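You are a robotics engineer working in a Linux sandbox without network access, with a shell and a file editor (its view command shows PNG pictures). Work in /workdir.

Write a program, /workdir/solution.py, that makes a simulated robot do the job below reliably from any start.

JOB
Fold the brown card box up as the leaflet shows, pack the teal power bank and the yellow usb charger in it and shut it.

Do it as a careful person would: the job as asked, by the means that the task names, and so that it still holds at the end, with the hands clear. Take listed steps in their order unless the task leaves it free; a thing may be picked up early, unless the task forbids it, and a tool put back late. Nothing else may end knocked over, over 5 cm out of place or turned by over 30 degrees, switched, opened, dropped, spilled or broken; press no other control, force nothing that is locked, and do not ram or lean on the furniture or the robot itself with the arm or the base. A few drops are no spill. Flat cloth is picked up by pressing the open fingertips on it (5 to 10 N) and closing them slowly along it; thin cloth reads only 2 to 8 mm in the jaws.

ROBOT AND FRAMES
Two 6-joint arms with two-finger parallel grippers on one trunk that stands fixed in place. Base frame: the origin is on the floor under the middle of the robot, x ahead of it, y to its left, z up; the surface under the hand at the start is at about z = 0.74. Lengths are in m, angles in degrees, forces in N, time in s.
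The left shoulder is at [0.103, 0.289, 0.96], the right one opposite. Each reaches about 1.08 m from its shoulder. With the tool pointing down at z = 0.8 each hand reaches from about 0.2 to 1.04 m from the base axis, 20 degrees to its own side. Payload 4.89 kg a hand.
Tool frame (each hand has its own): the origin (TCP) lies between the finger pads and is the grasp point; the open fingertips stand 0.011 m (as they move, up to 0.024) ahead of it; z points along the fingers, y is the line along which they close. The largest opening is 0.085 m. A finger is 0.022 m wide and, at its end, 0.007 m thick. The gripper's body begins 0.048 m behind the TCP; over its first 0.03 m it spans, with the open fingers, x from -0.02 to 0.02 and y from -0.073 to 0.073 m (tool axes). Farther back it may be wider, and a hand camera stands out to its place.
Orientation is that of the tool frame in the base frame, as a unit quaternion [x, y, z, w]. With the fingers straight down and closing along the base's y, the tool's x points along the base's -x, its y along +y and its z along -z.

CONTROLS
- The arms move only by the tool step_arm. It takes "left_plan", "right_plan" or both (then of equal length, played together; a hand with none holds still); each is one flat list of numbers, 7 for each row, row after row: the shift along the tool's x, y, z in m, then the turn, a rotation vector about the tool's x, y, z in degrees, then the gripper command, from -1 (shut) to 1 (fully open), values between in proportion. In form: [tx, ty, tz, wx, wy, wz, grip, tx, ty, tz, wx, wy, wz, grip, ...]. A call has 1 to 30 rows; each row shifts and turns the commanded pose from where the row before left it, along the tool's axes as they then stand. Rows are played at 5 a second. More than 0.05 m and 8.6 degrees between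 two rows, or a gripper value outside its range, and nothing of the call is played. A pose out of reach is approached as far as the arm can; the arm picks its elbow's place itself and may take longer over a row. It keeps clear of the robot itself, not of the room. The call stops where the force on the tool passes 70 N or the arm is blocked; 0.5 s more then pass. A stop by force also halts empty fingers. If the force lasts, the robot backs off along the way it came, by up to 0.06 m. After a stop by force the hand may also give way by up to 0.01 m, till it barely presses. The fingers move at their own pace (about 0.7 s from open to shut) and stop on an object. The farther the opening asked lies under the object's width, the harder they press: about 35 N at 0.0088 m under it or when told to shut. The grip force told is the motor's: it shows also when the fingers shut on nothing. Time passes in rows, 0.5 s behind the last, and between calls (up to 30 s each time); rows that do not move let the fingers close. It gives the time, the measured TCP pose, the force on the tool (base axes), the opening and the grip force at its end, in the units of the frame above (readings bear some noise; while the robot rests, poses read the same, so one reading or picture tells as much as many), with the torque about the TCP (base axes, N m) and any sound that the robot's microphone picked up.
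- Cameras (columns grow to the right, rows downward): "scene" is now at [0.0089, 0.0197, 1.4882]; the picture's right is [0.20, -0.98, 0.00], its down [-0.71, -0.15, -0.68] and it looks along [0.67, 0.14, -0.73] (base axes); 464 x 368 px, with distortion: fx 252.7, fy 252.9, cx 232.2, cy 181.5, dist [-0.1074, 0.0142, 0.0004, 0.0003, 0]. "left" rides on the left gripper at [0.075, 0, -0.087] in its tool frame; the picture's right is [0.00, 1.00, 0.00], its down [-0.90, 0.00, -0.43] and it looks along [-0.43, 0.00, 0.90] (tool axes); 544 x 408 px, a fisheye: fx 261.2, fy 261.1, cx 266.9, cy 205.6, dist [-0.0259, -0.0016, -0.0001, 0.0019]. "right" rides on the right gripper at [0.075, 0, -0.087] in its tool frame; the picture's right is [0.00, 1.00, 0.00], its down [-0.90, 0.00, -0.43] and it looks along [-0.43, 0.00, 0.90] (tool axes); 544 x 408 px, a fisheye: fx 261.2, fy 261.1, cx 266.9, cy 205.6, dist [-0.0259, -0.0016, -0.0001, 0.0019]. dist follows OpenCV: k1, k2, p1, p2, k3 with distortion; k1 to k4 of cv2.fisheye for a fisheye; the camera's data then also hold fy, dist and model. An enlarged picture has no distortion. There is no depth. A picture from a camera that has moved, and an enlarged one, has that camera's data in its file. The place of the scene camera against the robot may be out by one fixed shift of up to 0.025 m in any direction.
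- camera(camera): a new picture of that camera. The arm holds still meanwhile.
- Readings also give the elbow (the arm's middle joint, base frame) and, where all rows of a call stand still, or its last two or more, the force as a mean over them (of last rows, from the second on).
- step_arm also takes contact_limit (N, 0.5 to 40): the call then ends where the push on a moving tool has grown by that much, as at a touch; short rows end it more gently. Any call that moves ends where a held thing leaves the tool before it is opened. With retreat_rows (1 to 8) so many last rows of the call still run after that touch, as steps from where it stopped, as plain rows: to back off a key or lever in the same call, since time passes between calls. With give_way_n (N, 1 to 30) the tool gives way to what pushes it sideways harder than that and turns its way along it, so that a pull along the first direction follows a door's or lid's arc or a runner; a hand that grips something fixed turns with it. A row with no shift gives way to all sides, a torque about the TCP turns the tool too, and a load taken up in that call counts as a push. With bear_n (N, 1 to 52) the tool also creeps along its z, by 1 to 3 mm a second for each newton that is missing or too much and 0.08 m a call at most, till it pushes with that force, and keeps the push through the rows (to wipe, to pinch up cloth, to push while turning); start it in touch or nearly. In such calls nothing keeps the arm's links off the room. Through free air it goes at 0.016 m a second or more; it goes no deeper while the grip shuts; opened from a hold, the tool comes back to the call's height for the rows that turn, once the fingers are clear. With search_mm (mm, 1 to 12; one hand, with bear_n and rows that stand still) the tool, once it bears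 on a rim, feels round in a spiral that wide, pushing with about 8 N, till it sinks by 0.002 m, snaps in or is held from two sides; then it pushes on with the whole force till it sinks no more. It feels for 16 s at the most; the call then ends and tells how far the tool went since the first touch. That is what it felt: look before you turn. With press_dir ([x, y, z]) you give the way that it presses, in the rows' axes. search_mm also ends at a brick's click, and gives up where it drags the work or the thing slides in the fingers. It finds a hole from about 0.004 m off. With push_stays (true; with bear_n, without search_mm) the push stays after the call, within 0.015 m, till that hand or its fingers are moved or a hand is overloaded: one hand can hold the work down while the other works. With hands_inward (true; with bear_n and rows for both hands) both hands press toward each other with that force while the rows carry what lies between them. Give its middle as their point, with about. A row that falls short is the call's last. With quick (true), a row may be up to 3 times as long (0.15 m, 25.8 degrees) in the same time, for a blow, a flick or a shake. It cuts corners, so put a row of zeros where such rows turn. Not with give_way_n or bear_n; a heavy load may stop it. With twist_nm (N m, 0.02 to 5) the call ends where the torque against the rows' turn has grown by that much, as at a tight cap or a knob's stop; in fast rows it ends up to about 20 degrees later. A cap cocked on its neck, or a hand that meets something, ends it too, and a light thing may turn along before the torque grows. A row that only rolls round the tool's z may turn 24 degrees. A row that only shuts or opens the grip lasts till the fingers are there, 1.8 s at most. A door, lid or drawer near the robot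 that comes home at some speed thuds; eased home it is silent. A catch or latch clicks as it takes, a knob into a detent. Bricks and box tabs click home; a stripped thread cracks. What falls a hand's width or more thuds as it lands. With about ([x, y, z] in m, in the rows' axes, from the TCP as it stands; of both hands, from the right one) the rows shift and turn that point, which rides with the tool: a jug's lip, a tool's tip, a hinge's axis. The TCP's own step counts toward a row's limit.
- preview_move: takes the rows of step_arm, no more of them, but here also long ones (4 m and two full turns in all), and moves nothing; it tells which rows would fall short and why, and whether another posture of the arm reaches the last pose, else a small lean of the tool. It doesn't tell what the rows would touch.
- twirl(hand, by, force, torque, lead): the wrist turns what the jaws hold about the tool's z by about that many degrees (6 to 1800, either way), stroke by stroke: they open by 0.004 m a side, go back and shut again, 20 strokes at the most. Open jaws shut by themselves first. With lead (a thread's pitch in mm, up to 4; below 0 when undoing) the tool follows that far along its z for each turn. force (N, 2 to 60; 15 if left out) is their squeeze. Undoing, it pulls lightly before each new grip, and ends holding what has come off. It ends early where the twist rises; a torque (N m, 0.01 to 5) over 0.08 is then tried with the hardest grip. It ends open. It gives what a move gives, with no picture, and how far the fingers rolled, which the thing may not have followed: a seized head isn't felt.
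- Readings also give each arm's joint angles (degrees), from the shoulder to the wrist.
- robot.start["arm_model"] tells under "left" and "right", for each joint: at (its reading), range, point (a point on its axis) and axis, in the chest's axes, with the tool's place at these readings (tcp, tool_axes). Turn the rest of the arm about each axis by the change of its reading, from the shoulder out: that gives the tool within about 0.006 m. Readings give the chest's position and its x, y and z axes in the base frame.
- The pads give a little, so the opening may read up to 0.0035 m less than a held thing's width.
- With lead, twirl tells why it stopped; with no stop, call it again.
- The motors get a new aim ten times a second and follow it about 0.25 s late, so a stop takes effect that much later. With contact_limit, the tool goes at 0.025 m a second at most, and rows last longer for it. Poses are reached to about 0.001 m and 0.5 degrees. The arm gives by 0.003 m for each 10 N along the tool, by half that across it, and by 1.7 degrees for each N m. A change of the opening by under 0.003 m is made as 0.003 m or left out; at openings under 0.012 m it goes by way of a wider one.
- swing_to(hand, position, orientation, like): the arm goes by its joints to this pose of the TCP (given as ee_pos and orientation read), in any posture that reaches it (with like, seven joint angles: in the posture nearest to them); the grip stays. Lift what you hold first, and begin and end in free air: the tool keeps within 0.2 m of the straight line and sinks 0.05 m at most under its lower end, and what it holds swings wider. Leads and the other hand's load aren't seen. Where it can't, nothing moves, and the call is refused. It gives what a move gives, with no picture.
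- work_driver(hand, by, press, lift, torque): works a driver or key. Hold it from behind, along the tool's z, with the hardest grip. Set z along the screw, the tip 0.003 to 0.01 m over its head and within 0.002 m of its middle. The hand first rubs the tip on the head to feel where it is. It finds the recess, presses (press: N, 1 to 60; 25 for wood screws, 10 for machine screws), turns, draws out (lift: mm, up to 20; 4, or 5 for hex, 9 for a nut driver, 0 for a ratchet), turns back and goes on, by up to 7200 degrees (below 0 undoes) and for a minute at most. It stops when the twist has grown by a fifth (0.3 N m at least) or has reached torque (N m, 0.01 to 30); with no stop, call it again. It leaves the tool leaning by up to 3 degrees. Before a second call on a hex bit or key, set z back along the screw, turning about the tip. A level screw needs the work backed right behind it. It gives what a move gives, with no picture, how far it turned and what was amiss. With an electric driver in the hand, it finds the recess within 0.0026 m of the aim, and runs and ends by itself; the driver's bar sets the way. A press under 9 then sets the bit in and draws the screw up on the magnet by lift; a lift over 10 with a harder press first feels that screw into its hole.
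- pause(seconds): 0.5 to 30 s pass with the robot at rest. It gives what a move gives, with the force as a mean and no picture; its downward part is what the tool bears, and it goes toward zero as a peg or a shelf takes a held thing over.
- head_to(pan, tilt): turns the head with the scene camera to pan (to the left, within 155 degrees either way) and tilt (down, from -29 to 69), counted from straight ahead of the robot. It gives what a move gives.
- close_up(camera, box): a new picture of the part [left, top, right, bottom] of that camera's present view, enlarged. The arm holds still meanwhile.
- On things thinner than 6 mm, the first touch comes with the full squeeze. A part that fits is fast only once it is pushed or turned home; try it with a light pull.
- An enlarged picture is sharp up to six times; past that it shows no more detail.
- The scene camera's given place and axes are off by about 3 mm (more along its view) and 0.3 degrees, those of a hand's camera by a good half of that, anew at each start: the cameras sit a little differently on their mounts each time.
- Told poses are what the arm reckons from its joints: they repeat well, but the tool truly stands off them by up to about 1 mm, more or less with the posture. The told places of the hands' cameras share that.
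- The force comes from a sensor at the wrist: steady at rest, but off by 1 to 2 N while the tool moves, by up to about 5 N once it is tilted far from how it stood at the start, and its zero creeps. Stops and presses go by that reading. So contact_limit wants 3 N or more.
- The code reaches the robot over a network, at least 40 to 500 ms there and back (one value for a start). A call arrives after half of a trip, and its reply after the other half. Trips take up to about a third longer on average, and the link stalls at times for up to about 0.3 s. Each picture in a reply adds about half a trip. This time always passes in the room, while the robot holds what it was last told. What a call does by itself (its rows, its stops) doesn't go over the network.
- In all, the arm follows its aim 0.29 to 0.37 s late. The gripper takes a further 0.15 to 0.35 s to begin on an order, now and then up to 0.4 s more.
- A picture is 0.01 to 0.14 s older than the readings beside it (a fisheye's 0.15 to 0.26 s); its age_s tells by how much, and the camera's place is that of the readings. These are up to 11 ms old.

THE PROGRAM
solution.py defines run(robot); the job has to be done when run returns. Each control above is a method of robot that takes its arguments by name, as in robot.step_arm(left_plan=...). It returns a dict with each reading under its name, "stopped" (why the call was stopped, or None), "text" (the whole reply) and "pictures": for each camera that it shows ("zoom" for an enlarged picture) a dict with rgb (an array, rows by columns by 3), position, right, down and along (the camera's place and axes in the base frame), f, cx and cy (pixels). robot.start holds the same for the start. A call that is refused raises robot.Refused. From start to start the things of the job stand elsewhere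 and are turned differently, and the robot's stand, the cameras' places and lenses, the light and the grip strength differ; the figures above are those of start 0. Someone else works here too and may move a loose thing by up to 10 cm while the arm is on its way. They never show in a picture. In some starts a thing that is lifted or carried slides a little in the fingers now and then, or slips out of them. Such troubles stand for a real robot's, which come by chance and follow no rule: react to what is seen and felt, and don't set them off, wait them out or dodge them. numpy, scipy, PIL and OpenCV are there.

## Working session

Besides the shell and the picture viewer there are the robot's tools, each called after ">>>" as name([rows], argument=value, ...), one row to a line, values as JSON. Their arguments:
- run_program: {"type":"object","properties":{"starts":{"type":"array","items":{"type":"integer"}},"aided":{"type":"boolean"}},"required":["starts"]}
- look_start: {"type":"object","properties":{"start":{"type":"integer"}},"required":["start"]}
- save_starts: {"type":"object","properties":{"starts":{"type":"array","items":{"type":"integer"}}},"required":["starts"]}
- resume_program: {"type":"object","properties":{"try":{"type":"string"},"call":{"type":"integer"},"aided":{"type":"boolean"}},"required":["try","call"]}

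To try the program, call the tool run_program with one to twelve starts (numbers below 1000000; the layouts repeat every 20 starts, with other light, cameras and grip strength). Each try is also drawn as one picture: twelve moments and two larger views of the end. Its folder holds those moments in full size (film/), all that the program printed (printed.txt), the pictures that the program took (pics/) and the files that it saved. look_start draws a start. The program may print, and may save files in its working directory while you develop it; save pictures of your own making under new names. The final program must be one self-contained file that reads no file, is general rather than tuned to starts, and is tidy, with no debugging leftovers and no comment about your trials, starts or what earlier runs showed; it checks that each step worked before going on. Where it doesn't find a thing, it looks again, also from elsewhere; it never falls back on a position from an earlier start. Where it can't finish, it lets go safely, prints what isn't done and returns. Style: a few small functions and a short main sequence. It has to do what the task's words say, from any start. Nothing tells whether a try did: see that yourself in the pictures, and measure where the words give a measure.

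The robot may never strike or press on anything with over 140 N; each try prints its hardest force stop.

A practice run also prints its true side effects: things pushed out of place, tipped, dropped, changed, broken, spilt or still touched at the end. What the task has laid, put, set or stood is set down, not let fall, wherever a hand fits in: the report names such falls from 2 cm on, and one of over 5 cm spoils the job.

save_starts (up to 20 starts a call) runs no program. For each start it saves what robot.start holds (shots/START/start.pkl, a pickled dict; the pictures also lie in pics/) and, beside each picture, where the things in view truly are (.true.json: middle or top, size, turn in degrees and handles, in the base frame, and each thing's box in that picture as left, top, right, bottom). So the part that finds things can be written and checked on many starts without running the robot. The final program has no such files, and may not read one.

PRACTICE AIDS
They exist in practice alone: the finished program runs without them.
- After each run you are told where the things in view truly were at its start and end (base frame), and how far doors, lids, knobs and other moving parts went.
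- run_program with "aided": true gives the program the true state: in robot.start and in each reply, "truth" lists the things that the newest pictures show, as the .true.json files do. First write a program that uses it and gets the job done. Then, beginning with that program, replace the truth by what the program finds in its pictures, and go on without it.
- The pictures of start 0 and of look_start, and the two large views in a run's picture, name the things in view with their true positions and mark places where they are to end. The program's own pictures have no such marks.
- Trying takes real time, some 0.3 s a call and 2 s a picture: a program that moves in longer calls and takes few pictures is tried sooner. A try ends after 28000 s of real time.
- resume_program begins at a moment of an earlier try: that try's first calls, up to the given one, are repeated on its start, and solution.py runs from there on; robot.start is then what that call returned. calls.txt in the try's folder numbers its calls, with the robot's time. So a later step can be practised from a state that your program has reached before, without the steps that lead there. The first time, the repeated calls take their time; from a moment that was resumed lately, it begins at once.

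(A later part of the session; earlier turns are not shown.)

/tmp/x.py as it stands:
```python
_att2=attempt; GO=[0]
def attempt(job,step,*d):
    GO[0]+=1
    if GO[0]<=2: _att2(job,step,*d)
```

```bash
cd /workdir && cat src/c_job.py
```

```text
class Job:
    """What is known of the table and the box, and the ways to look at them."""

    def __init__(self, robot):
        self.robot, self.arms = robot, Arms(robot)
        self.fix = np.zeros(4)   # shift and turn that put the scene camera where it truly is
        self.edge = np.zeros(2)  # x of the table's near edge at y = 0, and its slope
        self.box, self.folds, self.loose = None, {}, list(ITEMS)

    def overview(self):
        return View(self.arms.picture("scene"), (self.edge[0] + 270 if self.box else 650, 0), 640, 2.5, self.fix)

    def close_view(self, centre, half=245):
        """The scene camera's enlarged picture of a square of the table."""
        corners = centre + np.array([(x * 0.75, y, 0) for x in (-half, half) for y in (-half, half)])
        columns, rows = project(self.scene, corners - np.array(self.scene["position"]) * 1000 - self.fix[:3])
        height, width = self.scene["rgb"].shape[:2]
        box = np.clip([columns.min(), rows.min(), columns.max(), rows.max()], 0, [width, height] * 2)
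        picture = self.robot.close_up(camera="scene", box=[int(n) for n in box])["pictures"]["zoom"]
        return View(picture, centre, half + 45, 0.7, self.fix)

    def match(self, view, starts, steps=(12, 12, 4)):
        values, solids = view.card_map(self.edge[0]), card_solids(self.folds)
        found = view.fit(values, solids, starts, steps)
        return Box(*found), view.agreement(values, placed(solids, *found))

    def search_box(self):
        """Find the box anywhere on the table."""
        view = self.overview()
        patch = view.blob(view.card_map(0), 15000)
        require(patch is not None, "the box is not in view")
        starts = [np.r_[patch[:2] - 40 * heading(patch[2] + turn)[:2], patch[2] + turn - 90]
                  for turn in range(0, 360, 45)]
        self.box = self.match(view, starts)[0]

    def locate(self):
        """Bring the box's pose up to date; tell how far it was from where it was taken to be."""
        before = self.box
        for look in range(4):
            if look >= 2:
                self.arms.rest(*[hand for hand in HANDS if self.arms.width(hand) < 1])
                self.search_box()
            expected = self.box
            self.box, agreement = self.match(self.close_view(expected.at(0, 50)), [expected.pose])
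            if agreement > 0.85 and self.box.offset(expected) < 30:
                return self.box.offset(before)
        raise Setback("the box does not look as it should")

    def measure(self, view, *names):
        """Measure the angles of these creases in a picture."""
        values = view.card_map(self.edge[0])
        for _ in range(2):
            box = self.match(view, [self.box.pose], (3, 3, 1))[0]
            for name in names:
                angles = np.arange(-6.0, 125, 2)
                scores = np.array([view.score(values, placed(card_solids({**self.folds, name: angle}), *box.pose))
                                   for angle in angles])
                likely = angles[scores > scores.max() - 12]
                self.folds[name] = likely[np.argmin(abs(likely - self.folds[name]))]
        return [self.folds[name] for name in names]

    def inspect(self, hand, v, *names):
        """Measure creases from above, where whatever leans outward shows against the table."""
        point = self.box.at(0, v)
        self.arms.rest(*[other for other in HANDS if other != hand and self.arms.width(other) < 1])
        return self.measure(View(self.arms.picture_from(hand, point, 300), self.box.at(0, 50), 290, 0.7), *names)

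    def station(self, depth, near):
        """The pose along the table's edge, this far behind it, with that side toward the robot."""
        yaw = (180 if near > 0 else 0) - np.degrees(self.edge[1])
        return Box(*(np.array([self.edge[0] + depth, 0]) - 50 * heading(yaw + 90)[:2]), yaw)


def survey(job):
    """Find the blank and the table's edge, and tie the scene camera to the hands' cameras."""
    arms = job.arms
    job.robot.head_to(pan=0, tilt=52)
    arms.rest(*HANDS)
    job.scene, job.box, job.fix[:] = arms.picture("scene"), None, 0
    marks = []
    for hand in HANDS:
        y = 330 * OUTWARD[hand]
        x = View(job.scene, (400, y), 330, 2.5).fit_edge(400)
        picture = arms.picture_from(hand, np.array([x + 45, y, TABLE]), 260)
        marks.append(View(picture, (x, y), 300, 0.7).fit_edge(x))
    job.edge = np.array([np.mean(marks), (marks[0] - marks[1]) / 660])
    arms.rest(*HANDS)
    job.search_box()
    job.locate()
    middle, seen = job.box.at(0, 50), []
    hand = HANDS[int(middle[1] < 0)]
    for bearing in (-20, 160):
        view = View(arms.picture_from(hand, middle, 360, bearing), middle, 290, 0.7)
        seen.append(view.fit_blank(view.card_map(job.edge[0]), job.box.pose)[:3])
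    arms.rest(hand)
    require(Box(*seen[0]).offset(Box(*seen[1])) < 14 and job.locate() < 2.5, "the blank moved while I looked")
    true = np.mean(seen, axis=0)
    view = job.close_view(middle)
    *told, rise = view.fit_blank(view.card_map(job.edge[0]), job.box.pose)
    turn = wrap(true[2] - told[2])
    eye = np.r_[true[:2], 0] + spin(UP * turn) @ (view.eye - np.r_[told[:2], -rise])
    job.fix, job.box = np.r_[eye - view.eye, turn], Box(*true)


# ---------------------------------------------------------------- the two items

def spot_item(job, item):
    """Roughly where an item lies, from the head or else from a hand that looks over the table."""
    view = job.overview()
    patch = view.blob(view.item_map(item), 500)
    for y in (400, -400, 130, -130):
        if patch is None:
            job.arms.rest(*HANDS)
            point = np.array([job.edge[0] + 200, y, TABLE])
            view = View(job.arms.picture_from(HANDS[int(y < 0)], point, 380, clear=200), point, 380, 1.5)
            patch = view.blob(view.item_map(item), 500)
    require(patch is not None, f"the {item.name} is not in view")
    return view.fit(view.item_map(item), item_solids(item.size), [patch], (6, 6, 15))


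def view_item(job, hand, item, z=TABLE):
    """An item's x, y and yaw as the hand's camera sees it near the fingers, or None."""
    view = View(job.arms.picture(hand), job.arms.aim[hand], 170, 0.7)
    values = view.item_map(item)
    patch = view.blob(values, 400)
    if patch is None:
        return None
    start = view.eye[:2] + (patch[:2] - view.eye[:2]) * (view.eye[2] - z - item.size[2]) / (view.eye[2] - TABLE)
    return view.fit(values, item_solids(item.size), [[*start, patch[2] + turn] for turn in (0, 90)], (5, 5, 10), z)


def along(hand, direction, prefer=20):
    """Of the two camera bearings along a line, the one nearer to `prefer`."""
    return min((bearing_of(hand, direction * s) for s in (1, -1)), key=lambda bearing: abs(bearing - prefer))


def pick(job, item, found, clear):
    """Take an item by its long sides and lift it a little; tell which hand has it."""
    arms, hand, width = job.arms, HANDS[int(found[1] < 0)], item.size[1]
    for look in range(5):
        bearing = along(hand, heading(found[2]), arms.aim[hand][5] if look else 20)
        hover = pose(hand, np.array([*found[:2], TABLE + 62]), UPRIGHT, bearing, width + 26)
        arms.travel({hand: hover}, 62 if look else clear)
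        aimed, found = found, view_item(job, hand, item)
        require(found is not None, f"the {item.name} is no longer there")
        if np.linalg.norm(found[:2] - aimed[:2]) < 8 and abs(sin(found[2] - aimed[2])) < 0.15:
            break
    grasp = pose(hand, np.array([*found[:2], TABLE + 6]), UPRIGHT, along(hand, heading(found[2]), bearing), hover[6])
    arms.go(hand, changed(grasp, height=55))
    arms.go(hand, grasp, step=5, limit=12)
    require(arms.aim[hand][2] < TABLE + 16, f"the fingers came down on the {item.name}")
    arms.go(hand, arms.here(hand, opening=width + 6))
    arms.set_jaws(hand, width - 10)
    arms.go(hand, arms.here(hand, height=18), step=6)
    require(abs(arms.width(hand) - width) < 5, f"the {item.name} is not in the fingers")
    return hand


def set_down(job, hand, item, height):
    """Lower the held item till it bears, and let go."""
    arms = job.arms
    require(abs(arms.width(hand) - item.size[1]) < 5, f"the {item.name} slipped out of the fingers")
    arms.go(hand, arms.here(hand, height=height + 12), step=5, limit=10)
    arms.go(hand, arms.here(hand, height=height - 1), step=2, limit=6)
    arms.set_jaws(hand, item.size[1] + 7)
    arms.go(hand, arms.here(hand, height=75), step=15)


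def between(box, target, turn, share, edge):
    """A pose on the box's way to the target; a big turn swings wide of the robot's trunk."""
    middle = box.at(0, 50) + (target.at(0, 50) - box.at(0, 50)) * share
    middle[0] += np.clip(abs(turn) / 180 * (300 - edge), 0, 30) * sin(180 * share)
    yaw = box.yaw + turn * share
    return Box(*(middle - 50 * heading(yaw + 90))[:2], yaw)


def make_room(job, target, turn):
    """Set aside any item that the blank would sweep on its way."""
    flat, view = card_solids({}), job.overview()
    way = [between(job.box, target, turn, share, job.edge[0]) for share in np.linspace(0, 1, 13)]
    swept = sum(view.cover(placed(flat, *box.pose)) for box in way)
    room = cv2.distanceTransform((swept == 0).astype(np.uint8), cv2.DIST_L2, 5) * view.pitch
    for item in job.loose:
        found = spot_item(job, item) if view.blob(view.item_map(item), 500) is None else view.blob(
            view.item_map(item), 500)
        if room[view.cover(placed(item_solids(item.size), *found)) > 0].min() < 25:
            hand = pick(job, item, found, 110)
            aside = job.arms.here(hand)
            aside[:2] = np.clip(aside[0], job.edge[0] + 130, job.edge[0] + 250), OUTWARD[hand] * max(
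                390, abs(aside[1]) + 70)
            job.arms.go(hand, aside, step=20)
            set_down(job, hand, item, 6)
            job.arms.rest(hand)


def pack(job, item):
    """Lay an item on the box's floor, clear of the walls."""
    arms = job.arms
    arms.rest(*HANDS, height=190)
    hand = pick(job, item, spot_item(job, item), 190)
    job.locate()
    box = job.box
    clear = 175 if hand == box.lid_hand else 70
    bearing = along(hand, box.U if item.across else box.V, (arms.aim[hand][5] + 20) / 2)
    arms.travel({hand: pose(hand, box.at(item.slot, 0, 62), UPRIGHT, bearing, arms.aim[hand][6])}, clear)
    require(abs(arms.width(hand) - item.size[1]) < 5, f"the {item.name} slipped out of the fingers")
    job.locate()
    held = view_item(job, hand, item, TABLE + 56)
    slid = 0 if held is None else (held[:2] - arms.aim[hand][:2]) @ arms.tool[hand][1][:2, 0]
    goal = job.box.at(item.slot, 0, 60) - np.clip(slid, -35, 35) * arms.tool[hand][1][:, 0]
    bearing = along(hand, job.box.U if item.across else job.box.V, bearing)
    arms.go(hand, pose(hand, goal, UPRIGHT, bearing, arms.aim[hand][6]))
    set_down(job, hand, item, 9)
    found = view_item(job, hand, item, TABLE + 3)
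    arms.rest(hand, height=190)
    require(found is not None, f"the {item.name} is not in the box")
    corners = placed(item_solids(item.size), *found)[0] - job.box.centre
    require(abs(corners @ job.box.U).max() < 87 and abs(corners @ job.box.V).max() < 48,
            f"the {item.name} lies in the lid's way")
    job.loose.remove(item)


# ---------------------------------------------------------------- moving and holding the box

def come_to(job, goals_for, height=110):
    """Hover at poses on the box, look again from there, and follow it if it has been moved."""
    for look in range(4):
        job.arms.travel(goals_for(job.box), height)
        if job.locate() < 8:
            return job.box
    raise Setback("the box does not stay put")


def drag(job, target, turn):
    """Slide the flat blank under two pressed fingertips. They creep on it, so they aim past the target."""
    arms = job.arms

    def tips(box, z, turned=0):
        return {hand: pose(hand, box.at(0, v, z), UPRIGHT, 45 + OUTWARD[hand] * (0.67 * turn - turned))
                for hand, v in ends.items()}
    ends = {target.front_hand: -105, target.lid_hand: 205}
    box = come_to(job, lambda box: tips(box, 30), 30 if arms.aim[HANDS[0]][2] < TABLE + 40 else 110)
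    turn = wrap(target.yaw - box.yaw)
    arms.move({hand: [changed(tip, UP * 12)] for hand, tip in tips(box, -2).items()}, step=10)
    arms.move({hand: [tip] for hand, tip in tips(box, -2).items()}, step=4)
    way = [tips(between(box, target, turn, share, 300), -2, turn * share) for share in np.linspace(0, 1.35, 8)[1:]]
    arms.move({hand: [step[hand] for step in way] for hand in HANDS}, step=8)
    arms.move({hand: [arms.here(hand, height=30)] for hand in HANDS})


def take_side(job, hand, side, v, lean, bearing_for):
    """Pinch a standing side wall, which also sets it upright."""
    arms = job.arms

    def at(box, u, z, opening):
        return pose(hand, box.at(side * box.near * u, v, z), box.V * lean, bearing_for(box), opening)
    box = come_to(job, lambda box: {hand: at(box, 103, 62, 40)})
    arms.go(hand, at(box, 103, 58, 40))
    require(not arms.go(hand, at(box, 103, 17, 40), step=5, limit=15), "the fingers came down on the side wall")
    arms.go(hand, at(box, 100, 17, 20), *[at(box, 96.5, 17, 0)] * 4)
    require(1.5 < arms.width(hand) < 7, "the side wall is not in the fingers")


def take_front(job, hand, bearing_for):
    """Pinch the finished front wall."""
    arms = job.arms

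    def at(box, z):
        return pose(hand, box.at(0, -60.6, z), UPRIGHT, bearing_for(box), 35)
    box = come_to(job, lambda box: {hand: at(box, 62)})
    arms.go(hand, at(box, 58))
    require(not arms.go(hand, at(box, 20), step=5, limit=15), "the fingers came down on the front wall")
    require(7 < arms.set_jaws(hand, 0) < 13, "the front wall is not in the fingers")


def slide(job, hand, target, turn=None):
    """Slide the box to the target by the wall that this hand holds."""
    box, grip, way = job.box, job.arms.aim[hand], []
    turn = wrap(target.yaw - box.yaw) if turn is None else turn + wrap(target.yaw - box.yaw - turn)
    for share in np.linspace(0, 1, int(abs(turn) / 6) + 3)[1:]:
        turned = spin(UP * turn * share)
        way.append(np.r_[between(box, target, turn, share, job.edge[0]).centre + turned @ (grip[:3] - box.centre),
                         turned[:2, :2] @ grip[3:5], grip[5] - OUTWARD[hand] * turn * share, grip[6]])
    job.arms.go(hand, *way, step=15)
    job.box = target


def let_go(arms, hand):
    arms.set_jaws(hand, 38)
    arms.go(hand, arms.here(hand, height=110))


def carry(job, target, turn):
    """Take the box by a standing wall, slide it to the target and let go."""
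    hand, box = job.box.front_hand, job.box
    by_front = "inner" in job.folds
    line = (lambda box: box.U) if by_front else (lambda box: box.V)
    turns = (turn, turn - 360 * np.sign(turn)) if abs(turn) > 150 else (turn,)
    bearing, turn = min(((bearing_of(hand, line(box) * s), t) for s in (1, -1) for t in turns),
< truncated lines 301-339 >
...ms.go(hand, at(box, 14), step=15)
    job.arms.go(hand, at(box, -4.5), step=4)
    require(job.arms.force(hand)[2] > 8, "the holding hand does not bear on the card")


def front_hand(box):
    return box.front_hand


def lid_hand(box):
    return box.lid_hand


# ---------------------------------------------------------------- folding

def sweep(job, hand, crease, out, length, camera, profile, dwell, ease):
    """Lift an overhanging panel by its free edge and bend it about its crease.

    The profile's rows give the panel's angle, the hand's lean and how far the fingertips reach
    past the edge. `camera` is 1 to have the camera outside, -1 to have it over the box."""
    arms, (angles, leans, reaches) = job.arms, np.transpose(profile)

    def at(angle):
        lean, reach = np.interp(angle, angles, leans), np.interp(angle, angles, reaches)
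        panel, behind = out * cos(angle) + UP * sin(angle), out * sin(angle) - UP * cos(angle)
        finger = out * sin(lean) + UP * cos(lean)
        tip = crease + length * panel + 1.5 * behind - reach * (finger if angle < 90 - lean else panel)
        return pose(hand, tip, out * lean, out * camera, edge=-camera)
    beside = changed(at(0), out * 7)
    above = changed(beside, (out * sin(leans[0]) + UP * cos(leans[0])) * (reaches[0] + 14))
    arms.travel({hand: changed(above, (out * sin(leans[0]) + UP * cos(leans[0])) * 35)})
    arms.go(hand, above, step=12)
    if arms.go(hand, beside, step=5, limit=12):
        arms.go(hand, above, step=10)
        raise Setback("the finger met something on its way under the card")
    arms.go(hand, *[at(angle) for angle in np.linspace(0, angles[-1], 28)], step=10)
    arms.wait(dwell)
    arms.go(hand, *[at(angle) for angle in np.linspace(angles[-1], ease, 8)], step=14)
    arms.go(hand, arms.here(hand, out * 20 + UP * 10))


def edge_lean(job):
    """How far a hand at the table's edge can lean toward the robot's trunk."""
    return np.interp(job.edge[0], (275, 335), (16, 25))


def fold_side(job, side):
    """Leaflet step 2."""
    bring(job, 117, side)
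    hold(job, lid_hand, 0, 25, 35)
    box, lean = job.box, edge_lean(job)
    sweep(job, box.front_hand, box.at(96.5, -15, 1.5), box.U, 44.5, -1,
          [(0, lean, 22), (65, lean, 14), (100, 12, 11), (134, 10, 10)], 12, 62)
    job.folds["side", side] = 78
    angle, = job.inspect(box.front_hand, 0, ("side", side))
    if angle < 45:
        del job.folds["side", side]
    require(angle > 68, f"the side wall stands at {angle:.0f} degrees")


def fold_ear(job, name, side, top, dwell):
    """Swing an ear of a standing side wall inward with a shut hand."""
    arms, box = job.arms, job.box
    hand, end = (box.front_hand, -1) if name == "front ear" else (box.lid_hand, 1)
    wall, across, out = job.folds["side", side], box.U * side * box.near, box.V * end
    up, inward = across * cos(wall) + UP * sin(wall), UP * cos(wall) - across * sin(wall)
    root = box.centre + across * 96.5 + out * 60.7 + UP * 1.5 + up * 13
    lean = across * (90 - wall)
    axes = attitude(hand, lean, bearing_of(hand, out))

    def at(angle):
        behind = out * sin(angle) - inward * cos(angle)
        clear = 1.5 + abs(axes.T @ behind)[:2] @ (12, 12.5)
        return pose(hand, root + 33 * (out * cos(angle) + inward * sin(angle)) + clear * behind, lean, out)
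    arms.travel({hand: changed(at(-25), up * 50)})
    require(not arms.go(hand, at(-25), step=5, limit=15), "the finger came down on an ear")
    arms.go(hand, *[at(angle) for angle in np.linspace(-15, top, 24)], step=10)
    arms.wait(dwell)
    arms.go(hand, *[at(angle) for angle in np.linspace(top, 72, 8)], step=10)
    arms.go(hand, arms.here(hand, up * 50))
    job.folds[name, side] = 0.64 * (top - 14)


def fold_front_ears(job):
    """Leaflet step 3."""
    bring(job, 117, job.box.near)
    hold(job, lid_hand, 0, 45, 28)
    ears = [("front ear", side) for side in (job.box.near, -job.box.near)]
    for ear in ears:
        if job.folds.get(ear, 0) < 70:
            fold_ear(job, *ear, 148, 8)
    require(min(job.inspect(job.box.front_hand, -40, *ears)) >= 70, "a front ear still stands out")


def jaws(job, outer, inner, opening=None):
    """The front hand with its two pads at these points, given as (inward from the front crease, up)."""
    box, span, middle = job.box, np.subtract(inner, outer), np.add(inner, outer) / 2
    lean = -box.V * np.degrees(np.arctan2(span[1], span[0]))
    return pose(box.front_hand, box.at(0, middle[0] - 64.1, middle[1]), lean, box.U,
                np.hypot(*span) if opening is None else opening)


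def raise_front(job):
    """Leaflet step 4. The lid hand keeps the far side wall upright, and with it the box in place."""
    arms, near = job.arms, job.box.near
    bring(job, 117, near)
    holder, hand = job.box.lid_hand, job.box.front_hand
    take_side(job, hand, near, 0, 0, lambda box: bearing_of(hand, -box.V))
    let_go(arms, hand)
    arms.rest(hand)
    take_side(job, holder, -near, 20, 25, lambda box: bearing_of(holder, box.V))
    job.folds["side", -near] = 90
    slide_held(job, holder, 42)
    box = job.box
    sweep(job, hand, box.at(70, -64.1, 1.5), -box.V, 95.5, 1,
          [(0, 35, 14), (30, 35, 20), (80, 15, 30), (92, 15, 30)], 5, 35)
    arms.rest(hand)
    job.folds["front"] = 48
    angle, = job.measure(job.close_view(box.at(0, 50)), "front")
    require(angle > 30, f"the front wall stands at {angle:.0f} degrees")


def slide_held(job, hand, depth):
    """Slide the held box to a station, and keep it down on the table there."""
    target = job.station(depth, job.box.near)
    for _ in range(4):
        slide(job, hand, target)
        job.locate()
        if is_at(job.box, target):
            job.arms.go(hand, job.arms.here(hand, -3.5 * UP), step=2)
            return
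    raise Setback("the box does not follow the hand")


def crease_top(job):
    """Push the front wall upright and bend the inner wall over it with a shut hand."""
    arms, box = job.arms, job.box
    hand = box.front_hand

    def at(v, z):
        return pose(hand, box.at(0, v - 64.1, z), -box.V * 15, box.U)

    def arc(angle):
        return at(39 * sin(angle) - 6 * cos(angle), 43 + 39 * cos(angle) + 6 * sin(angle))
    arms.travel({hand: at(-85, 55)})
    arms.go(hand, at(-45, 72), *map(arc, np.linspace(-5, 96, 14)), step=6)
    arms.wait(8)
    arms.go(hand, *map(arc, (85, 70, 50)), at(-30, 80), at(-60, 80), step=10)


def roll_front(job):
    """Leaflet step 5: roll the inner wall down between open jaws, pinch it home and press its tabs in."""
    arms, box = job.arms, job.box
    hand = box.front_hand
    crease_top(job)
    arms.go(hand, jaws(job, (-75, 30), (-42, 63)), step=20)
    way = [jaws(job, outer, inner) for outer, inner in (
        ((-25, 30), (8, 63)), ((-3, 28), (36, 62)), ((-3, 16), (40, 48)), ((-3, 14), (41, 38)),
        ((-3, 12), (38, 29)), ((-2, 12), (32, 22)), ((-2, 12), (26, 15)))]
    for point in way:
        arms.go(hand, point, point, step=4, turn=4)

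    def pinch(lean, gap, opening):
        return jaws(job, (-2, 12), (gap * cos(lean) - 2, 12 + gap * sin(lean)), opening)
    for _ in range(4):  # rocking the jaws lifts the tabs over the floor
        gap = min(arms.width(hand), 24)
        arms.go(hand, *[pinch(-10, gap + 4, gap + 4)] * 2, *[pinch(-10, gap, 0)] * 4, turn=4)
        for lean in (-5, -1):
            arms.go(hand, *[pinch(lean, arms.width(hand) - 1, 0)] * 2, turn=2)
        if arms.width(hand) < 11:
            break
    require(arms.width(hand) < 11, "the inner wall does not come down")
    clicks = arms.clicks
    arms.set_jaws(hand, 25)
    arms.go(hand, arms.here(hand, height=62))
    arms.go(hand, *[pose(hand, box.at(0, -60.6, 60), UPRIGHT, box.U)] * 3, arms.here(hand, height=53, opening=0))
    arms.go(hand, pose(hand, box.at(0, -60.6, 38.5), UPRIGHT, box.U), step=2.5)
    arms.go(hand, arms.here(hand, height=70))
    require(arms.clicks > 0, "the tabs did not click home")
    job.folds.update({"front": 90, "top": 85, "inner": 95})
    job.folds.update({(name, side): 90 for name in ("side", "front ear") for side in (1, -1)})
    let_go(arms, box.lid_hand)


def fold_back_ears(job):
    """Leaflet step 6."""
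    arms, hand = job.arms, job.box.front_hand
    take_front(job, hand, lambda box: along(hand, box.U))
    slide_held(job, hand, 104)
    ears = [("back ear", side) for side in (job.box.near, -job.box.near)]
    for ear in ears:
        if job.folds.get(ear, 0) < 80:
            fold_ear(job, *ear, 163, 10)
    let_go(arms, hand)
    arms.set_jaws(hand, 0)
    require(min(job.inspect(job.box.lid_hand, 50, *ears)) >= 80, "a back ear still stands out")


def fold_wing(job, side):
    """Leaflet step 7, one of the lid's wings."""
    bring(job, 104, side)
    hold(job, front_hand, 0, 150, 28)
    box, lean = job.box, edge_lean(job)
    sweep(job, box.lid_hand, box.at(92, 184, 1.5), box.U, 36, -1,
          [(0, lean, 20), (50, lean, 14), (100, 12, 9), (120, 8, 7), (153, 3, 7)], 12, 75)
    job.folds["wing", side] = 92
    angle, = job.inspect(box.lid_hand, 170, ("wing", side))
    require(angle > 85, f"the lid's wing stands at {angle:.0f} degrees")


def fold_flap(job):
    """Leaflet step 7, the lid's flap. It is left springy: pressing on the front wall, it holds the lid shut."""
    bring(job, 42, job.box.near)
    hold(job, front_hand, -10, 160, 28)
    box = job.box
    sweep(job, box.lid_hand, box.at(67, 227.1, 1.5), box.V, 36.5, 1,
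          [(0, 35, 14), (50, 35, 12), (100, 12, 9), (121, 9, 7)], 5, 55)
    job.arms.rest(*HANDS)
    job.folds["flap"] = 68
    angle, = job.measure(job.close_view(box.at(0, 50)), "flap")
    require(angle > 55, f"the lid's flap stands at {angle:.0f} degrees")


def raise_back(job):
    """Leaflet step 8."""
    arms, holder = job.arms, job.box.front_hand
    take_front(job, holder, lambda box: along(holder, box.U))
    slide_held(job, holder, 42)
    box = job.box
    sweep(job, box.lid_hand, box.at(70, 64.1, 1.5), box.V, 164.5, 1,
          [(0, 35, 14), (30, 35, 22), (80, 20, 25), (95, 20, 25)], 8, 36)
    job.folds["back"] = 46
    arms.rest(box.lid_hand, height=190)
    slide(job, holder, job.station(140, box.near))
    let_go(arms, holder)
    arms.rest(holder)
    angle, = job.measure(job.close_view(job.box.at(0, 50)), "back")
    require(angle > 30, f"the back wall stands at {angle:.0f} degrees")


# ---------------------------------------------------------------- shutting

def swing_lid(job):
    """One hand holds the front wall down; the other pushes the lid up and most of the way over."""
    arms = job.arms
    holder, hand = job.box.front_hand, job.box.lid_hand
    box = come_to(job, lambda box: {holder: pose(holder, box.at(0, -56.5, 62), -box.V * 45, box.U)})
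    arms.go(holder, pose(holder, box.at(0, -56.5, 43), -box.V * 45, box.U), step=4)
    require(arms.force(holder)[2] > 5, "the holding hand does not bear on the front wall")

    def at(v, z, lean):
        return pose(hand, box.at(0, 64.1 + v, z), box.V * lean, box.U)
    arms.travel({hand: at(190, 90, 40)}, 200)
    arms.go(hand, at(150, 70, 45), *[at(125 * cos(a) + 7 * sin(a), 125 * sin(a) - 7 * cos(a) - 2, 55 - a / 4.5)
                                     for a in np.linspace(36, 90, 9)], step=12)
    radii = np.interp(np.linspace(0, 58, 12), (0, 25, 58), (80, 80, 42))
    arms.go(hand, *[at(6 * cos(a) - r * sin(a), 43 + r * cos(a) + 6 * sin(a), 35 + a / 6)
                    for a, r in zip(np.linspace(0, 58, 12), radii)], step=8)


def tuck_flap(job):
    """Open jaws straddle the lid and its flap and fold the flap in; the other hand backs the box."""
    arms, box = job.arms, job.box
    hand, backer = box.front_hand, box.lid_hand

    def on(angle, reach, out):
        return np.array([out * cos(angle) - reach * sin(angle), reach * cos(angle) + out * sin(angle)])

    def on_lid(lid, reach=92, out=0.5):
        return np.array([128.2, 46.5]) + on(lid, reach, out)

    def push(lid, lean, opening):
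        return jaws(job, on_lid(lid) - opening * np.array([cos(lean), sin(lean)]), on_lid(lid))

    def straddle(lid, flap, gap=0):
        return jaws(job, on_lid(lid, 118, 0) + on(lid + flap, 18, 1 + gap), on_lid(lid))
    arms.go(hand, arms.here(hand, UP * 15), arms.here(hand, UP * 25 - box.V * 70),
            arms.here(hand, -box.V * 70, height=150), push(35, 20, 70), push(48, 20, 70), step=20)
    arms.go(hand, push(62, 20, 70), step=6)
    behind = [pose(backer, box.at(0, v, z), box.V * 15, box.U) for v, z in ((90, 45), (80, 34), (72.5, 34))]
    arms.go(backer, arms.here(backer, box.V * 60 + UP * 15), *behind[:2], step=15)
    arms.go(backer, behind[2], step=3)
    for point in (straddle(65, 75, 10), straddle(65, 87), straddle(67, 100), straddle(69, 107),
                  straddle(73, 108), straddle(77, 105), straddle(80, 100)):
        arms.go(hand, point, point, step=4, turn=4)
    opening = arms.aim[hand][6] + 4
    arms.go(hand, push(80, 0, opening), push(84, -10, opening), step=4, turn=4)
    arms.go(hand, push(89, -12, opening), step=2)
    arms.wait(6)
    arms.go(hand, push(80, -12, opening), step=3)


def shut(job):
    """Leaflet step 9."""
    swing_lid(job)
    tuck_flap(job)
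    job.arms.rest(*HANDS, height=200)
    job.arms.wait(3)
    job.folds.update({"back": 89, "lid": 91, "flap": 88})
    angle, = job.measure(job.close_view(job.box.at(0, 50)), "lid")
    require(angle > 84, f"the lid stands at {angle:.0f} degrees")


# ---------------------------------------------------------------- the job

def withdraw(job):
    """Let go of whatever is held, and take both hands clear."""
    arms = job.arms
    for hand in HANDS:
        if 1 < arms.width(hand) and arms.aim[hand][6] < arms.width(hand):
            arms.set_jaws(hand, min(85, arms.width(hand) + 20))
        arms.go(hand, arms.here(hand, -40 * arms.tool[hand][1][:, 2]), step=10)
    arms.rest(*HANDS, height=200)


def attempt(job, step, *details):
    for tries_left in (2, 1, 0):
        try:
            return step(job, *details)
        except (Setback, job.robot.Refused) as problem:
            print(f"{step.__name__.replace('_', ' ')}: {problem}")
            withdraw(job)
            require(tries_left, f"it got no further than this step: {step.__name__.replace('_', ' ')}")


def run(robot):
    job = Job(robot)
    try:
        attempt(job, survey)
        side = job.box.near
        attempt(job, fold_side, side)
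        attempt(job, fold_side, -side)
        attempt(job, fold_front_ears)
        attempt(job, raise_front)
        attempt(job, roll_front)
        attempt(job, fold_back_ears)
        attempt(job, fold_wing, -side)
        attempt(job, fold_wing, side)
        attempt(job, fold_flap)
        attempt(job, raise_back)
        for item in ITEMS:
            attempt(job, pack, item)
        attempt(job, shut)
        print("The box is folded, packed and shut.")
    except Setback as problem:
        print(f"The box is not finished: {problem}.")
```

```bash
cd /workdir && sed -n 285,335p src/c_job.py; cat src/z_dev.py; cat res.py; cat mk
```

```text
    job.arms.go(hand, *way, step=15)
    job.box = target


def let_go(arms, hand):
    arms.set_jaws(hand, 38)
    arms.go(hand, arms.here(hand, height=110))


def carry(job, target, turn):
    """Take the box by a standing wall, slide it to the target and let go."""
    hand, box = job.box.front_hand, job.box
    by_front = "inner" in job.folds
    line = (lambda box: box.U) if by_front else (lambda box: box.V)
    turns = (turn, turn - 360 * np.sign(turn)) if abs(turn) > 150 else (turn,)
    bearing, turn = min(((bearing_of(hand, line(box) * s), t) for s in (1, -1) for t in turns),
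                        key=lambda c: max(abs(c[0] - 40), abs(c[0] - OUTWARD[hand] * c[1] - 45)))
    job.arms.rest(box.lid_hand)
    if by_front:
        take_front(job, hand, lambda box: along(hand, line(box), bearing))
    else:
        side = box.near if ("side", box.near) in job.folds else -box.near
        take_side(job, hand, side, 0, 0, lambda box: along(hand, line(box), bearing))
    slide(job, hand, target, turn)
    let_go(job.arms, hand)


def is_at(box, target):
    return max(abs((box.at(0, v) - target.at(0, v))[0]) for v in (-30, 180)) < 4.5 and box.offset(target) < 25


def bring(job, depth, near):
    """Bring the box to a station at the table's edge."""
    target = job.station(depth, near)
    for _ in range(9):
        job.locate()
        if is_at(job.box, target):
            return
        turn = wrap(target.yaw - job.box.yaw)
        if job.loose and job.box.offset(target) > 75:
            make_room(job, target, turn)
        (carry if job.folds else drag)(job, target, turn)
    raise Setback("the box does not come to the table's edge")


def hold(job, hand_of, u, v, lean=30):
    """Press the card down with one hand that leans out of the other's way."""
    def at(box, z):
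        away = box.V * (1 if hand_of(box) == box.lid_hand else -1)
        return pose(hand_of(box), box.at(u, v, z), away * lean, away, edge=1)
    before = job.box


# ======== dev hooks (not part of the final program)
import json, traceback
np.set_printoptions(precision=1, suppress=True, linewidth=200)
_print = print
def print(*a): open("log.txt", "a").write(" ".join(map(str, a)) + "\n")
D = dict(n=0, T={}, old={}, t=0, maxf=0)
def short(k): return "".join(w[0] for w in k.replace("brown card box ", "").split())
def true_pose():
    b = D["T"].get("brown card box")
    return None if b is None else np.r_[np.array(b["centre"][:2]) * 1000, b["yaw"]]
def changes():
    now = {short(k): t["now"] for k, t in D["T"].items() if "now" in t}
    ch = {k: v for k, v in now.items() if abs(v - D["old"].get(k, 0)) > 1.5}
    D["old"].update(ch)
    return " ".join(f"{k}={v:.0f}" for k, v in sorted(ch.items()))
class Spy:
    def __init__(s, robot): s.r = robot; s.Refused = robot.Refused; s.start = robot.start
    def __getattr__(s, name):
        def call(**k):
            r = getattr(s.r, name)(**k); D["n"] += 1
            D["t"] = r.get("time_s", D["t"])
            for t in r.get("truth") or []: D["T"][t["name"]] = t
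            if name in ("camera", "close_up"):
                open("truth.jsonl", "a").write(json.dumps(dict(n=D["n"], call=name, k=k, T={short(n): {a: t.get(a) for a in ("centre", "yaw", "now", "tilt")} for n, t in D["T"].items()})) + "\n")
            extra = [l[:150] for l in r["text"].split("\n") if l and not l.startswith(("time_s", "left_", "right_", "left joints", "right joints", "chest", "head pan", "stops so far"))] if name in ("step_arm", "pause") else []
            if extra: print(f"   [{D['n']}]", *extra)
            F = [np.linalg.norm(r[h + "_wrist_force"]) for h in HANDS if h + "_wrist_force" in r]
            c = changes() if VERBOSE or name == "pause" else ""
            open("full.txt", "a").write(f"[{D['n']}] {name} {true_pose()} " + " ".join(f"{short(k)}={t['now']:.0f}" for k, t in sorted(D['T'].items()) if abs(t.get('now', 0)) > 1) + " " + " ".join(f"{np.array(r[h+'_ee_pos'])*1000}{np.array(r[h+'_wrist_force'])}{r[h+'_grip_width']*1000:.1f}" for h in HANDS if h + "_ee_pos" in r) + "\n")
            if c: print(f"   [{D['n']}] {c}")
            if F and max(F) > 32: print(f"   [{D['n']}] force", *[f"{f:.0f}" for f in F])
            return r
        return call
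VERBOSE = False
def spy(owner, name, after):
    f = getattr(owner, name) if owner else globals()[name]
    def g(*a, **k):
        r = f(*a, **k); after(r, *a); return r
    g.__name__ = name
    if owner: setattr(owner, name, g)
    else: globals()[name] = g
def err(job):
    t = true_pose()
    if t is None: return job.box.pose
    e = job.box.pose - t; e[2] = wrap(e[2]); return e
spy(Job, "match", lambda r, *a: D.__setitem__("agree", r[1]))
def after_locate(r, job):
    e = err(job); D.setdefault("errs", []).append(e)
    if abs(e[:2]).max() > 2.2 or abs(e[2]) > 0.9 or D["agree"] < 0.93: print(f"   [{D['n']}] locate err {e} agree {D['agree']:.2f} moved {r:.0f}")
spy(Job, "locate", after_locate)
spy(Job, "measure", lambda r, job, view, *names: print(f"   [{D['n']}] measured", *zip(names, map(float, r)), changes()))
spy(None, "survey", lambda r, job: print("   edge", job.edge * (1, 1000), "fix", job.fix, "err", err(job)))
spy(None, "drag", lambda r, job, target, turn: print(f"   [{D['n']}] dragged", true_pose(), "for", target.pose))
spy(None, "pick", lambda r, job, item, *a: print(f"   [{D['n']}] picked", item.name, job.arms.width(r)))
_attempt = attempt
def attempt(job, step, *details):
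    print(f"[{D['n']}] t={D['t']:.0f} {step.__name__}", *[getattr(d, "name", d) for d in details], "|", true_pose(), changes())
    open("state.jsonl", "a").write(json.dumps(dict(n=D["n"], step=step.__name__, fix=list(job.fix), edge=list(job.edge), box=None if job.box is None else list(job.box.pose), folds=[[k, float(v)] for k, v in job.folds.items()], loose=[i.name for i in job.loose], aim={h: list(job.arms.aim[h]) for h in HANDS}, clicks=job.arms.clicks)) + "\n")
    return _attempt(job, step, *details)
_run = run
def run(robot):
    _run(Spy(robot))
    print(f"[{D['n']}] t={D['t']:.0f} end", true_pose(), changes(), "| locate err mean", np.mean(D.get("errs", [[0]]), 0), "sd", np.std(D.get("errs", [[0]]), 0))
"""python3 res.py RUN STEP [nth] [LAST_STEP] -> builds solution.py that goes on from that step of that run; prints the call to resume from"""
import sys,json,subprocess
run,step=sys.argv[1:3]; nth=int(sys.argv[3]) if len(sys.argv)>3 else 0; last=sys.argv[4] if len(sys.argv)>4 else None
S=[json.loads(l) for l in open(f'runs/{run}/state.jsonl')]
s=[x for x in S if x['step']==step][nth]
open('/tmp/x.py','w').write(f'''
STATE={s!r}
_init=Job.__init__
def init(job,robot):
    D["n"]=STATE["n"]; _init(job,robot); job.scene=job.arms.picture("scene")
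    job.fix=np.array(STATE["fix"]); job.edge=np.array(STATE["edge"]); job.box=Box(*STATE["box"])
    job.folds={{(k if isinstance(k,str) else tuple(k)):v for k,v in STATE["folds"]}}; job.loose=[i for i in ITEMS if i.name in STATE["loose"]]
    job.arms.clicks=STATE["clicks"]
    for h in HANDS: job.arms.adopt(h,STATE["aim"][h][6]); job.arms.aim[h][5]+=360*round((STATE["aim"][h][5]-job.arms.aim[h][5])/360)
Job.__init__=init
_att2=attempt; GO=dict(on=False,k=0,done=False)
def attempt(job,step,*d):
    if not GO["on"]:
        if step.__name__!={step!r}: return
        GO["k"]+=1
        if GO["k"]<={nth}: return
        GO["on"]=True
    if GO["done"] and step.__name__!={last!r}: return
    if step in (fold_side,fold_wing): d=(job.box.near if (step.__name__[5:],job.box.near) not in job.folds else -job.box.near,)
    _att2(job,step,*d)
    if step.__name__=={last!r}: GO["done"]=True
''')
subprocess.run(['./mk','/tmp/x.py']); print('resume',run,'call',s['n'])
#!/bin/bash
# ./mk -> dev build; ./mk final -> clean build; ./mk X.py -> dev build + extra file
if [ "$1" = final ]; then cat src/a_base.py src/b_vision.py src/c_job.py > solution.py; else cat src/a_base.py src/b_vision.py src/c_job.py src/z_dev.py "$@" > solution.py; fi
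python3 -m py_compile solution.py
```

```bash
cd /workdir && cat src/b_vision.py; ls runs | tail -5; ls runs/029_start8; tail -30 runs/029_start8/log.txt
```

```text
# ---------------------------------------------------------------- seeing
# A colour is (log red/green, log blue/green) relative to the table top, and a tolerance.
CARD = (0.35, -0.17, 0.085)
GREY = (0.17, 0.11, 0.08)


def project(picture, points):
    """The pixels at which a camera sees points that are given relative to it."""
    x, y, z = (points @ np.array(picture[axis], np.float32) for axis in ("right", "down", "along"))
    k, radius = picture.get("dist"), np.hypot(x, y) + 1e-6
    if picture.get("model") == "fisheye":
        angle = np.arctan2(radius, z)
        scale = angle * np.polyval([k[3], k[2], k[1], k[0], 1], angle ** 2) / radius
    else:
        scale = 1 / np.maximum(z, 1)
        if k is not None:
            scale = scale * np.polyval([k[4], k[1], k[0], 1], (radius * scale) ** 2)
    return picture["cx"] + picture["f"] * x * scale, picture["cy"] + picture.get("fy", picture["f"]) * y * scale


def climb(score, start, steps):
    """The values near `start` that give the best score."""
    best = np.array(start, float)
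    for size in (1, 0.25):
        simplex = np.vstack([np.zeros(len(best)), np.eye(len(best)) * size])
        found = minimize(lambda x: -score(best + x * steps), simplex[0], method="Nelder-Mead",
                         options={"initial_simplex": simplex, "xatol": 0.008, "fatol": 1e9})
        best = best + found.x * steps
    return best


class View:
    """A picture laid out on the table top, where the outlines of shapes are matched to colours."""

    def __init__(self, picture, centre, half, pitch, fix=(0, 0, 0, 0), askew=31):
        self.eye = np.array(picture["position"]) * 1000 + fix[:3]
        self.centre, self.pitch, self.count = np.array([*centre[:2], TABLE]), pitch, int(2 * half / pitch)
        self.axes = spin(UP * askew)[:, :2]  # keeps the box's edges off the pixel rows
        line = (np.arange(self.count) - self.count / 2) * pitch
        self.points = (self.centre + np.stack(np.meshgrid(line, line), -1) @ self.axes.T).astype(np.float32)
        column, row = project(picture, ((self.points - self.eye) @ spin(UP * fix[3])).astype(np.float32))
        rgb = cv2.GaussianBlur(picture["rgb"].astype(np.float32), (0, 0), 0.8)
        rgb = cv2.remap(rgb, column.astype(np.float32), row.astype(np.float32), cv2.INTER_LINEAR)
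        tint = np.log(rgb[..., ::2] + 4) - np.log(rgb[..., 1:2] + 4)
        sample, light = tint[::6, ::6].reshape(-1, 2), rgb[::6, ::6, 1].ravel()
        usable = (light > 35) & (sample[:, 1] - sample[:, 0] < 0.33)
        require(usable.sum() > 50, "the table is not in view")
        green = usable & (sample[:, 0] < np.percentile(sample[usable, 0], 8) + 0.08)
        self.tint = tint - np.median(sample[green], axis=0)
        self.lit = rgb.max(-1) > 0.33 * np.median(light[green])

    def blend(self, colour):
        """Per pixel: from -1 (table) to 1 (this colour), and how surely it is one of the two."""
        direction = np.array(colour[:2], np.float32)
        share = self.tint @ direction / (direction @ direction)
        aside = np.linalg.norm(self.tint - np.maximum(share, -0.2)[..., None] * direction, axis=-1)
        return np.clip(4 * share - 2, -1, 1), np.clip(2.5 - 2 * aside / colour[2], 0, 1) * self.lit

    def card_map(self, edge):
        """1 on the card, -1 on the table or the floor, 0 on whatever may hide them."""
        value, sure = self.blend(CARD)
        return value * sure - (1 - sure) * (self.lit & (self.points[..., 0] < edge))

    def item_map(self, item):
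        value, sure = self.blend(item.colour)
        return value * sure - (1 - sure) * self.lit

    def table_map(self):
        value, sure = self.blend(GREY)
        return -value * sure

    def cover(self, solids):
        mask = np.zeros((self.count, self.count), np.uint8)
        for corners in solids:
            rays = corners - self.eye
            ground = self.eye + rays * (TABLE - self.eye[2]) / rays[:, 2:]
            pixels = (ground - self.centre) @ self.axes / self.pitch + self.count / 2
            cv2.fillConvexPoly(mask, cv2.convexHull(np.round(pixels * 16).astype(np.int32)), 1, shift=4)
        return mask

    def score(self, values, solids):
        mask = self.cover(solids)
        return cv2.mean(values, mask)[0] * cv2.countNonZero(mask) * self.pitch ** 2

    def agreement(self, values, solids):
        """The overlap of the shape and the colour, as a share of both together."""
        inside = self.cover(solids)
        around = cv2.blur(inside * 255, (int(50 / self.pitch),) * 2) > 0
        both = np.sum((values > 0.5) & (inside > 0))
        either = np.sum((values > 0.5) & around) + np.sum((values < -0.5) & (inside > 0))
        return both / max(either, 0.3 * np.sum(inside), 1)

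    def blob(self, values, least):
        """The middle and the long direction of the largest patch, if it has `least` square mm."""
        mask = cv2.morphologyEx((values > 0).astype(np.uint8), cv2.MORPH_CLOSE, np.ones((3, 3)))
        count, labels, stats, _ = cv2.connectedComponentsWithStats(mask)
        areas = stats[1:, cv2.CC_STAT_AREA] * self.pitch ** 2
        if count < 2 or areas.max() < least:
            return None
        points = self.points[labels == 1 + areas.argmax()][:, :2].astype(float)
        long = np.linalg.eigh(np.cov(points.T))[1][:, 1]
        return np.r_[points.mean(0), np.degrees(np.arctan2(long[1], long[0]))]

    def fit(self, values, solids, starts, steps=(12, 12, 4), z=TABLE):
        """The best x, y and yaw of a shape, searched from each of the starts."""
        def score(guess):
            return self.score(values, placed(solids, *guess, z))
        return max((climb(score, start, np.array(steps)) for start in starts), key=score)

    def fit_blank(self, values, start):
        """The flat blank's x, y and yaw, and how much higher than told the camera must be."""
        flat = card_solids({})
        return climb(lambda guess: self.score(values, placed(flat, *guess[:3], TABLE - guess[3])),
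                     [*start, 0], np.array([4, 4, 1, 8]))

    def fit_edge(self, x):
        """Where the table's near edge crosses the middle of this view."""
        values, y = self.table_map(), self.centre[1]
        top = [slab([(0, -130), (150, -130), (150, 130), (0, 130)], 0)]
        places = x + np.arange(-150, 151, 5.0) * min(self.pitch, 1)
        inside = [self.score(values, placed(top, place, y, 0)) -
                  self.score(values, placed(top, place - 150, y, 0)) for place in places]
        require(max(inside) > 4000, "the table's edge is not in view")
        start = places[np.argmax(inside)]
        return climb(lambda guess: self.score(values, placed(top, guess[0], y, guess[1])) -
                     self.score(values, placed(top, guess[0], y, guess[1] + 180)), [start, 0], np.array([4, 2]))[0]

026_start2
027_start2
028_start7
028_start8
029_start8
calls.txt
film
film.png
full.txt
log.txt
pics
printed.txt
solution.py
state.jsonl
truth.jsonl
   [39] dragged [392.  47. 180.] for [393.2  50.  179.7]
   [49] rs=132
   [54] rs=78
   [55] measured (('side', 1), 80.0) 
[55] t=119 fold_side -1 | [393.  47. 180.] 
   [77] ls=134
   [82] ls=79
   [83] measured (('side', -1), 78.0) 
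[83] t=198 fold_front_ears | [393. -49.   0.] 
   [92] lfe=146 ls=83
   [98] lfe=87 ls=78 rfe=142 rs=75
   [103] rfe=84
   [104] measured (('front ear', -1), 86.0) (('front ear', 1), 80.0) 
[104] t=268 raise_front | [393. -49.   0.] 
   [122] right hand out of reach, approached as far as the arm can: row 15 (row 15: the arm would meet the robot's body; short by 0.008 m and 3.0 degrees)
   [123] right hand out of reach, approached as far as the arm can: row 3 (row 3: the arm would meet the robot's body; short by 0.004 m and 0.0 degrees)
   [124] right hand out of reach, approached as far as the arm can: row 1 (row 1: the arm would meet the robot's body; short by 0.005 m and 0.0 degrees)
   [125] right hand out of reach, approached as far as the arm can: row 1 (row 1: the arm would meet the robot's body; short by 0.003 m and 0.0 degrees)
   [126] rs=90
   [127] right hand out of reach, approached as far as the arm can: row 2 (row 2: the arm would meet the robot's body; short by 0.009 m and 0.0 degrees)
   [130] measured ('front', -2.0) 
raise front: the front wall stands at -2 degrees
   [135] locate err [ 2.8 -0.8  0.3] agree 0.98 moved 2
   [138] locate err [ 2.6 -0.9  0.1] agree 0.99 moved 0
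raise front: the side wall is not in the fingers
   [145] locate err [ 2.6 -1.   0.1] agree 0.98 moved 0
   [148] locate err [ 2.6 -0.9  0.2] agree 0.99 moved 0
raise front: the side wall is not in the fingers
The box is not finished: it got no further than this step: raise front.
[154] t=374 end [317. -51.   0.] rs=78 | locate err mean [ 1.7 -0.5  0.1] sd [2.  2.6 0.2]
```

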